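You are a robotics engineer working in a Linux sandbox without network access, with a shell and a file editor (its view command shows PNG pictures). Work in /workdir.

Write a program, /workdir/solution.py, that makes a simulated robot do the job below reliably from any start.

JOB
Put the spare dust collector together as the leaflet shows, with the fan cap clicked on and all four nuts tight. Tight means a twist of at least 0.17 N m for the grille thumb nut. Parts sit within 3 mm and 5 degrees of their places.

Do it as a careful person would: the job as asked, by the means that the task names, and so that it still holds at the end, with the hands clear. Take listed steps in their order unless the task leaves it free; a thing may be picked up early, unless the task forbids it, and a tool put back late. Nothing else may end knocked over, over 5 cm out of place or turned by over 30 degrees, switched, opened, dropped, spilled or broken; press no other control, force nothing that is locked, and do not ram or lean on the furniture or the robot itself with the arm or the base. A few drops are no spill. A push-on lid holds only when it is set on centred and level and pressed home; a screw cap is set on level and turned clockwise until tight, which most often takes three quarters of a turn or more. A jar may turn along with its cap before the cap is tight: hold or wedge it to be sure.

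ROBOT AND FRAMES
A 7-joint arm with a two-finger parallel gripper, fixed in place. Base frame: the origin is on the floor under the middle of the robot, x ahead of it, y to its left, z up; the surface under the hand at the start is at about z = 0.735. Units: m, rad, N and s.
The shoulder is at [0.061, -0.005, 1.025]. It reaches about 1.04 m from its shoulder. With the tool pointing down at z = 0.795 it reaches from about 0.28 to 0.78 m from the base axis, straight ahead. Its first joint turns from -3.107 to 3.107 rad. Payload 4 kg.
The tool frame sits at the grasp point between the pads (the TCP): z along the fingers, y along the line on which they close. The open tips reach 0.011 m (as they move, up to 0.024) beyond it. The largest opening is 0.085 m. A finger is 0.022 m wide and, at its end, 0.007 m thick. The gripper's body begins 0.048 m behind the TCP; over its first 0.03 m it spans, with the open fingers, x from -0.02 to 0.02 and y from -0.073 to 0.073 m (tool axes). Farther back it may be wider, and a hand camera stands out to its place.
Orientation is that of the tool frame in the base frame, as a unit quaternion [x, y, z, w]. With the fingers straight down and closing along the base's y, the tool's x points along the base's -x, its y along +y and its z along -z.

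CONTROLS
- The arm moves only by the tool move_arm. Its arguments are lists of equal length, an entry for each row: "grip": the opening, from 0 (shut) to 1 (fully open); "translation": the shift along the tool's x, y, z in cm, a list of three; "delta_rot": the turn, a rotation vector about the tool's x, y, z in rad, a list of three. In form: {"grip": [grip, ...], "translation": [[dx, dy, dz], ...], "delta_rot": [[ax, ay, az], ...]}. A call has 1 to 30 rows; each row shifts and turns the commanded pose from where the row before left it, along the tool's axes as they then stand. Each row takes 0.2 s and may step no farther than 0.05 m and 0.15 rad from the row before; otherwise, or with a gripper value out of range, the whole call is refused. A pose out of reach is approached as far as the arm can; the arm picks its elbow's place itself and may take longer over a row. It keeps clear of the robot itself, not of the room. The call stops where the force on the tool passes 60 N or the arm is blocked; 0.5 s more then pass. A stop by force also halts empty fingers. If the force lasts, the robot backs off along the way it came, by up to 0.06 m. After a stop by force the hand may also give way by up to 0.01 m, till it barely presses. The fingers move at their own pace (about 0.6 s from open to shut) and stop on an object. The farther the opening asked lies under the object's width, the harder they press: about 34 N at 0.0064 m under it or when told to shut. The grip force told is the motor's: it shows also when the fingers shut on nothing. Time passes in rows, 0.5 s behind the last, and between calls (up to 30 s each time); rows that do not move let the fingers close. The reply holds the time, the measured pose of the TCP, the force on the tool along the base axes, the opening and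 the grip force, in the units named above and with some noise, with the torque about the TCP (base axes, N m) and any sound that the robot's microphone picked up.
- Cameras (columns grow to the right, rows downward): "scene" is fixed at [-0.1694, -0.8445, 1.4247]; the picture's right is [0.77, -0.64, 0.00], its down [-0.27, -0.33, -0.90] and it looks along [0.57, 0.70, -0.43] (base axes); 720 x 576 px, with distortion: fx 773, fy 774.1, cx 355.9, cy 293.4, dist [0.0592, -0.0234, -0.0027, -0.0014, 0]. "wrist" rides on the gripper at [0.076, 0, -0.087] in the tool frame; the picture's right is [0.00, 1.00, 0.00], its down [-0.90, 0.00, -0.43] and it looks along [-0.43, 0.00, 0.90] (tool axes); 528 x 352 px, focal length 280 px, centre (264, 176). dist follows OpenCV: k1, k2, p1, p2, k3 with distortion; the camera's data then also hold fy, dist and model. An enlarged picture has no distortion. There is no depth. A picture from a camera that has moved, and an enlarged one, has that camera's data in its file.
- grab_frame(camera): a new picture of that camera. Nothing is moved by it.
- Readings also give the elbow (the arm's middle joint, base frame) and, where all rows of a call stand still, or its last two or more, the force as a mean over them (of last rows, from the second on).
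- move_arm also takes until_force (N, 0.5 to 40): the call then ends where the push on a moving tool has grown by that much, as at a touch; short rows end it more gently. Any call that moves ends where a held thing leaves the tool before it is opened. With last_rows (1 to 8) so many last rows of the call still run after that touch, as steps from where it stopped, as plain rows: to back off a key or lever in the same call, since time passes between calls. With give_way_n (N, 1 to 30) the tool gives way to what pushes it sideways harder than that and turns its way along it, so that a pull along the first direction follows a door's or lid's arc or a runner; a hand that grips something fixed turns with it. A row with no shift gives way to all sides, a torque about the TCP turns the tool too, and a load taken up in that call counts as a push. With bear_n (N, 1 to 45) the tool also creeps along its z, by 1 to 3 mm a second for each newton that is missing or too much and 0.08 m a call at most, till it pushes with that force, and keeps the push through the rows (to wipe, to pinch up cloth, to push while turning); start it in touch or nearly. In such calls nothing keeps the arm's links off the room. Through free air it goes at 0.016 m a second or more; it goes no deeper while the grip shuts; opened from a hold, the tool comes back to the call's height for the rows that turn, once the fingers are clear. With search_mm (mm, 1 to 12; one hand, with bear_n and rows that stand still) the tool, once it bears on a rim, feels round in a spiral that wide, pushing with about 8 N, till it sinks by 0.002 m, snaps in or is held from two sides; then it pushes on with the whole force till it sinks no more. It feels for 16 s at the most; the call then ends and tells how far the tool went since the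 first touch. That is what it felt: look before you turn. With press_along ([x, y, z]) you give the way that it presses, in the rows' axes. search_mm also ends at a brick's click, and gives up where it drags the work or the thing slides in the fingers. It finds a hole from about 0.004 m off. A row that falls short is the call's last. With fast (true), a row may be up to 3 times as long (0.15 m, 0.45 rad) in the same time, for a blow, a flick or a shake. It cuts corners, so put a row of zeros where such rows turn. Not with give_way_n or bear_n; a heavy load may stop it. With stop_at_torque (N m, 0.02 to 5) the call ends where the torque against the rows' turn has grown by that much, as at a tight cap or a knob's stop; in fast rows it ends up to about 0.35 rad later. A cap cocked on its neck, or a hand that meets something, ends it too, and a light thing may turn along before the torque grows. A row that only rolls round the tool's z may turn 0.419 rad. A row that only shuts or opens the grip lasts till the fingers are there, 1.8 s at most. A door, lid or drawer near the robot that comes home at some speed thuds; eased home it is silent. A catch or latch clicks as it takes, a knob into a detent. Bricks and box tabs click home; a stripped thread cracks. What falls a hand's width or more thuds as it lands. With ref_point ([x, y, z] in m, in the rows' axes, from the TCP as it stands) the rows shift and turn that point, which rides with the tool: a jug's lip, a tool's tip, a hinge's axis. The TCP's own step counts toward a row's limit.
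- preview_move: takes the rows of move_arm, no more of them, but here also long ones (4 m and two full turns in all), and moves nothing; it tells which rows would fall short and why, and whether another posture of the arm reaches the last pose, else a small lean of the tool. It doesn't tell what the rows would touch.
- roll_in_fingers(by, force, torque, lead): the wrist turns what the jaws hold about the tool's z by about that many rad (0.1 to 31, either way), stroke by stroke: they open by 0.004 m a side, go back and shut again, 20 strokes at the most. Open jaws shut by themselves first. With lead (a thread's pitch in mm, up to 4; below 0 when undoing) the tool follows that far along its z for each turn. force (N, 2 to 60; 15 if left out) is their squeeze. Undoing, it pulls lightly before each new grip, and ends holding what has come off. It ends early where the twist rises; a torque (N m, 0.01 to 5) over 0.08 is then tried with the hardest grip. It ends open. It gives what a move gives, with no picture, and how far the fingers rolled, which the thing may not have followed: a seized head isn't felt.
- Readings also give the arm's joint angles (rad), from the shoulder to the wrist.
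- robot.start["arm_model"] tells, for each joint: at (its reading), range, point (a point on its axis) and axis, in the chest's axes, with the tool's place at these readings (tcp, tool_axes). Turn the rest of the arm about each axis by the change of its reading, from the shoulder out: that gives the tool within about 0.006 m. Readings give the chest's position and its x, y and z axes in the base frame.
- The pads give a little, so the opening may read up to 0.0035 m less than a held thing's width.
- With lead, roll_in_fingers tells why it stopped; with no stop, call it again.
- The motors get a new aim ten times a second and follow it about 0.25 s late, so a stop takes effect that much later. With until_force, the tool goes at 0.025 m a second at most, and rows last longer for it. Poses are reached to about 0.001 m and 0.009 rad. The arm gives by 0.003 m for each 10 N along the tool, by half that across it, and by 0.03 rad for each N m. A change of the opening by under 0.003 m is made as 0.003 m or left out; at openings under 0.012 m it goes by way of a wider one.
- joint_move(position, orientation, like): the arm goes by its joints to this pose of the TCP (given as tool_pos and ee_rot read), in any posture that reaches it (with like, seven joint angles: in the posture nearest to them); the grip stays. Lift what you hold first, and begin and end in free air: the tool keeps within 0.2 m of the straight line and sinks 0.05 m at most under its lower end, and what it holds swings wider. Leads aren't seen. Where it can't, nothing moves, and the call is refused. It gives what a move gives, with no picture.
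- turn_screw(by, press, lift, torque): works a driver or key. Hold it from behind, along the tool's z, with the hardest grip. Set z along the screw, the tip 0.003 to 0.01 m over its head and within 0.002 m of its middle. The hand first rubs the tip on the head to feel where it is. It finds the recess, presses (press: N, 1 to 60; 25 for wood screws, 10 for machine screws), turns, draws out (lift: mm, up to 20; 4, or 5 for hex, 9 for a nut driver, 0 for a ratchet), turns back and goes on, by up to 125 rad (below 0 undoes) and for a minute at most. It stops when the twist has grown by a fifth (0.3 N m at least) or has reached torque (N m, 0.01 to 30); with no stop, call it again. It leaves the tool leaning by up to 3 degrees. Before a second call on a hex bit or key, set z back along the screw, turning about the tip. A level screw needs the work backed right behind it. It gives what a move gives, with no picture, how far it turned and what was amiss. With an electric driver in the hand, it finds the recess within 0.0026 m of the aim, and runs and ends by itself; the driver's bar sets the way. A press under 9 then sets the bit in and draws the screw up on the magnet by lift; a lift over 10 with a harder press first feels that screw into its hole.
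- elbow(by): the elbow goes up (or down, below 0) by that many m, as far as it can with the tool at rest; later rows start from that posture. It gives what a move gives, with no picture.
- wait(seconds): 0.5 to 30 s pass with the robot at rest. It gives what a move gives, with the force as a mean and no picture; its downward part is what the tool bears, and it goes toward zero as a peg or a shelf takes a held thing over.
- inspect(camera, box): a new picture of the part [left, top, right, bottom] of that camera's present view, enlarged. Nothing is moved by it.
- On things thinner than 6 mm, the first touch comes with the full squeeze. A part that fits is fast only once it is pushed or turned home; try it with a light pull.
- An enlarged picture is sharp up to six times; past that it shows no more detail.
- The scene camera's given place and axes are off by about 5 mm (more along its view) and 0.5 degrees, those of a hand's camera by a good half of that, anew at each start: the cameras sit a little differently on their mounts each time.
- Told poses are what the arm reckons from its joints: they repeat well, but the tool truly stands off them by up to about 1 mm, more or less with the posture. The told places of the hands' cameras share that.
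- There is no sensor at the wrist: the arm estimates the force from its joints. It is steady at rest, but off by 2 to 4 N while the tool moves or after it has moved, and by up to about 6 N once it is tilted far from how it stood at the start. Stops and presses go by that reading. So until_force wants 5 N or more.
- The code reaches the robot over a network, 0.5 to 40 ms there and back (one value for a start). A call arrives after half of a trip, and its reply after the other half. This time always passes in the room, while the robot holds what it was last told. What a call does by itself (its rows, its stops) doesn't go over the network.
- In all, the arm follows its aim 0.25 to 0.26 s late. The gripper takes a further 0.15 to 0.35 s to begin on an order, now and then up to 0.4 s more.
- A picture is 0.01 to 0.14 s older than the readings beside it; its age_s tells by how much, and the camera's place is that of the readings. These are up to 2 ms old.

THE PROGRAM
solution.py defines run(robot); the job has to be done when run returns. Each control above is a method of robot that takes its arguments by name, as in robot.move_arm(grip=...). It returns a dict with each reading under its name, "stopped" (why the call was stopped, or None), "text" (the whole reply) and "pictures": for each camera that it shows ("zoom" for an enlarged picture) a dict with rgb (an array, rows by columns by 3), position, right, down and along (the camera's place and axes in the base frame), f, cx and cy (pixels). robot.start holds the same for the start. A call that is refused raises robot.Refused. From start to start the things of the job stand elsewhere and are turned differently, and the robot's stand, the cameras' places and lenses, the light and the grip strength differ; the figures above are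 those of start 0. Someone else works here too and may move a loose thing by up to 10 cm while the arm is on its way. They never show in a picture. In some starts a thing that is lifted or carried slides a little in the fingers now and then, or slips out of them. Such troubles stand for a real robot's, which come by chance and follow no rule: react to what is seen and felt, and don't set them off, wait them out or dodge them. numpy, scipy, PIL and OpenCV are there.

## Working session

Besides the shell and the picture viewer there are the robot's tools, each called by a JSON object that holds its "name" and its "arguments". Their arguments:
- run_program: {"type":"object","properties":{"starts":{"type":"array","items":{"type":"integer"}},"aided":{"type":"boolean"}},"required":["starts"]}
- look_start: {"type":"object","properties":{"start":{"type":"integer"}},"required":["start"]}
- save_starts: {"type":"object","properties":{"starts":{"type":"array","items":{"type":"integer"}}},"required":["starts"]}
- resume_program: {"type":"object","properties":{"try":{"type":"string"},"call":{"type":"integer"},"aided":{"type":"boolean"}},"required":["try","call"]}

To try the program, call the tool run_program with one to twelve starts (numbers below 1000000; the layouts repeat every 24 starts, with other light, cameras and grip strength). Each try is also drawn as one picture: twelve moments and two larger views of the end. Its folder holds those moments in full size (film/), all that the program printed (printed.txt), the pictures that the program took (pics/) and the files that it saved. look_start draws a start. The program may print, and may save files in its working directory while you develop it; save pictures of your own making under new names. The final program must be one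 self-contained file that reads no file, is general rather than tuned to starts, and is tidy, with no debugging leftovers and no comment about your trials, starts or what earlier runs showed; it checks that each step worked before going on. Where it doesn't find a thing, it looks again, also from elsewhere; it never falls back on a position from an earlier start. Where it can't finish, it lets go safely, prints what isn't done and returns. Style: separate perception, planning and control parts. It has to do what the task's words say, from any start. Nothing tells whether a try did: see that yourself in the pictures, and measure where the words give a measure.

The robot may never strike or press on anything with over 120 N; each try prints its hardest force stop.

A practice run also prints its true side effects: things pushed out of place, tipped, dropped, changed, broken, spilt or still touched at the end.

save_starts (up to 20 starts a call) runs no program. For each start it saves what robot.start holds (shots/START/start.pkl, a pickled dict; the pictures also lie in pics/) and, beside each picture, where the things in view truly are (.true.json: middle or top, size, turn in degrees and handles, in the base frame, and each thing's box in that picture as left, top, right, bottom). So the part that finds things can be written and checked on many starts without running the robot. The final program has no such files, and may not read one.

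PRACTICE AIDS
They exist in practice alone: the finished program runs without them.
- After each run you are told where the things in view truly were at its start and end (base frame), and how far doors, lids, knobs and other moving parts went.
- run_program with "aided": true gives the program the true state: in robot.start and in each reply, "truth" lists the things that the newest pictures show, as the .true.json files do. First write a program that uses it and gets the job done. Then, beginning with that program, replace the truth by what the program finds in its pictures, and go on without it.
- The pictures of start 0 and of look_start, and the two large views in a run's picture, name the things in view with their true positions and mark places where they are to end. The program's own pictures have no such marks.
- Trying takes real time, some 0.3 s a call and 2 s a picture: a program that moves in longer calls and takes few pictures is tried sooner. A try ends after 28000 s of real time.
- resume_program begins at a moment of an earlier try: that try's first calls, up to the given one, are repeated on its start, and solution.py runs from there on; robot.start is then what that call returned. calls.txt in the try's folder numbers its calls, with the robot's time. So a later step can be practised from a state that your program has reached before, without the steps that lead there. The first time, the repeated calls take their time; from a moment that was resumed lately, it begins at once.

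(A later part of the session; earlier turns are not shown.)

View /workdir/view/top.png

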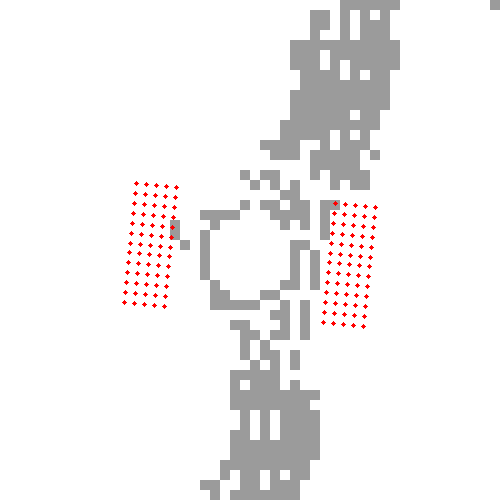

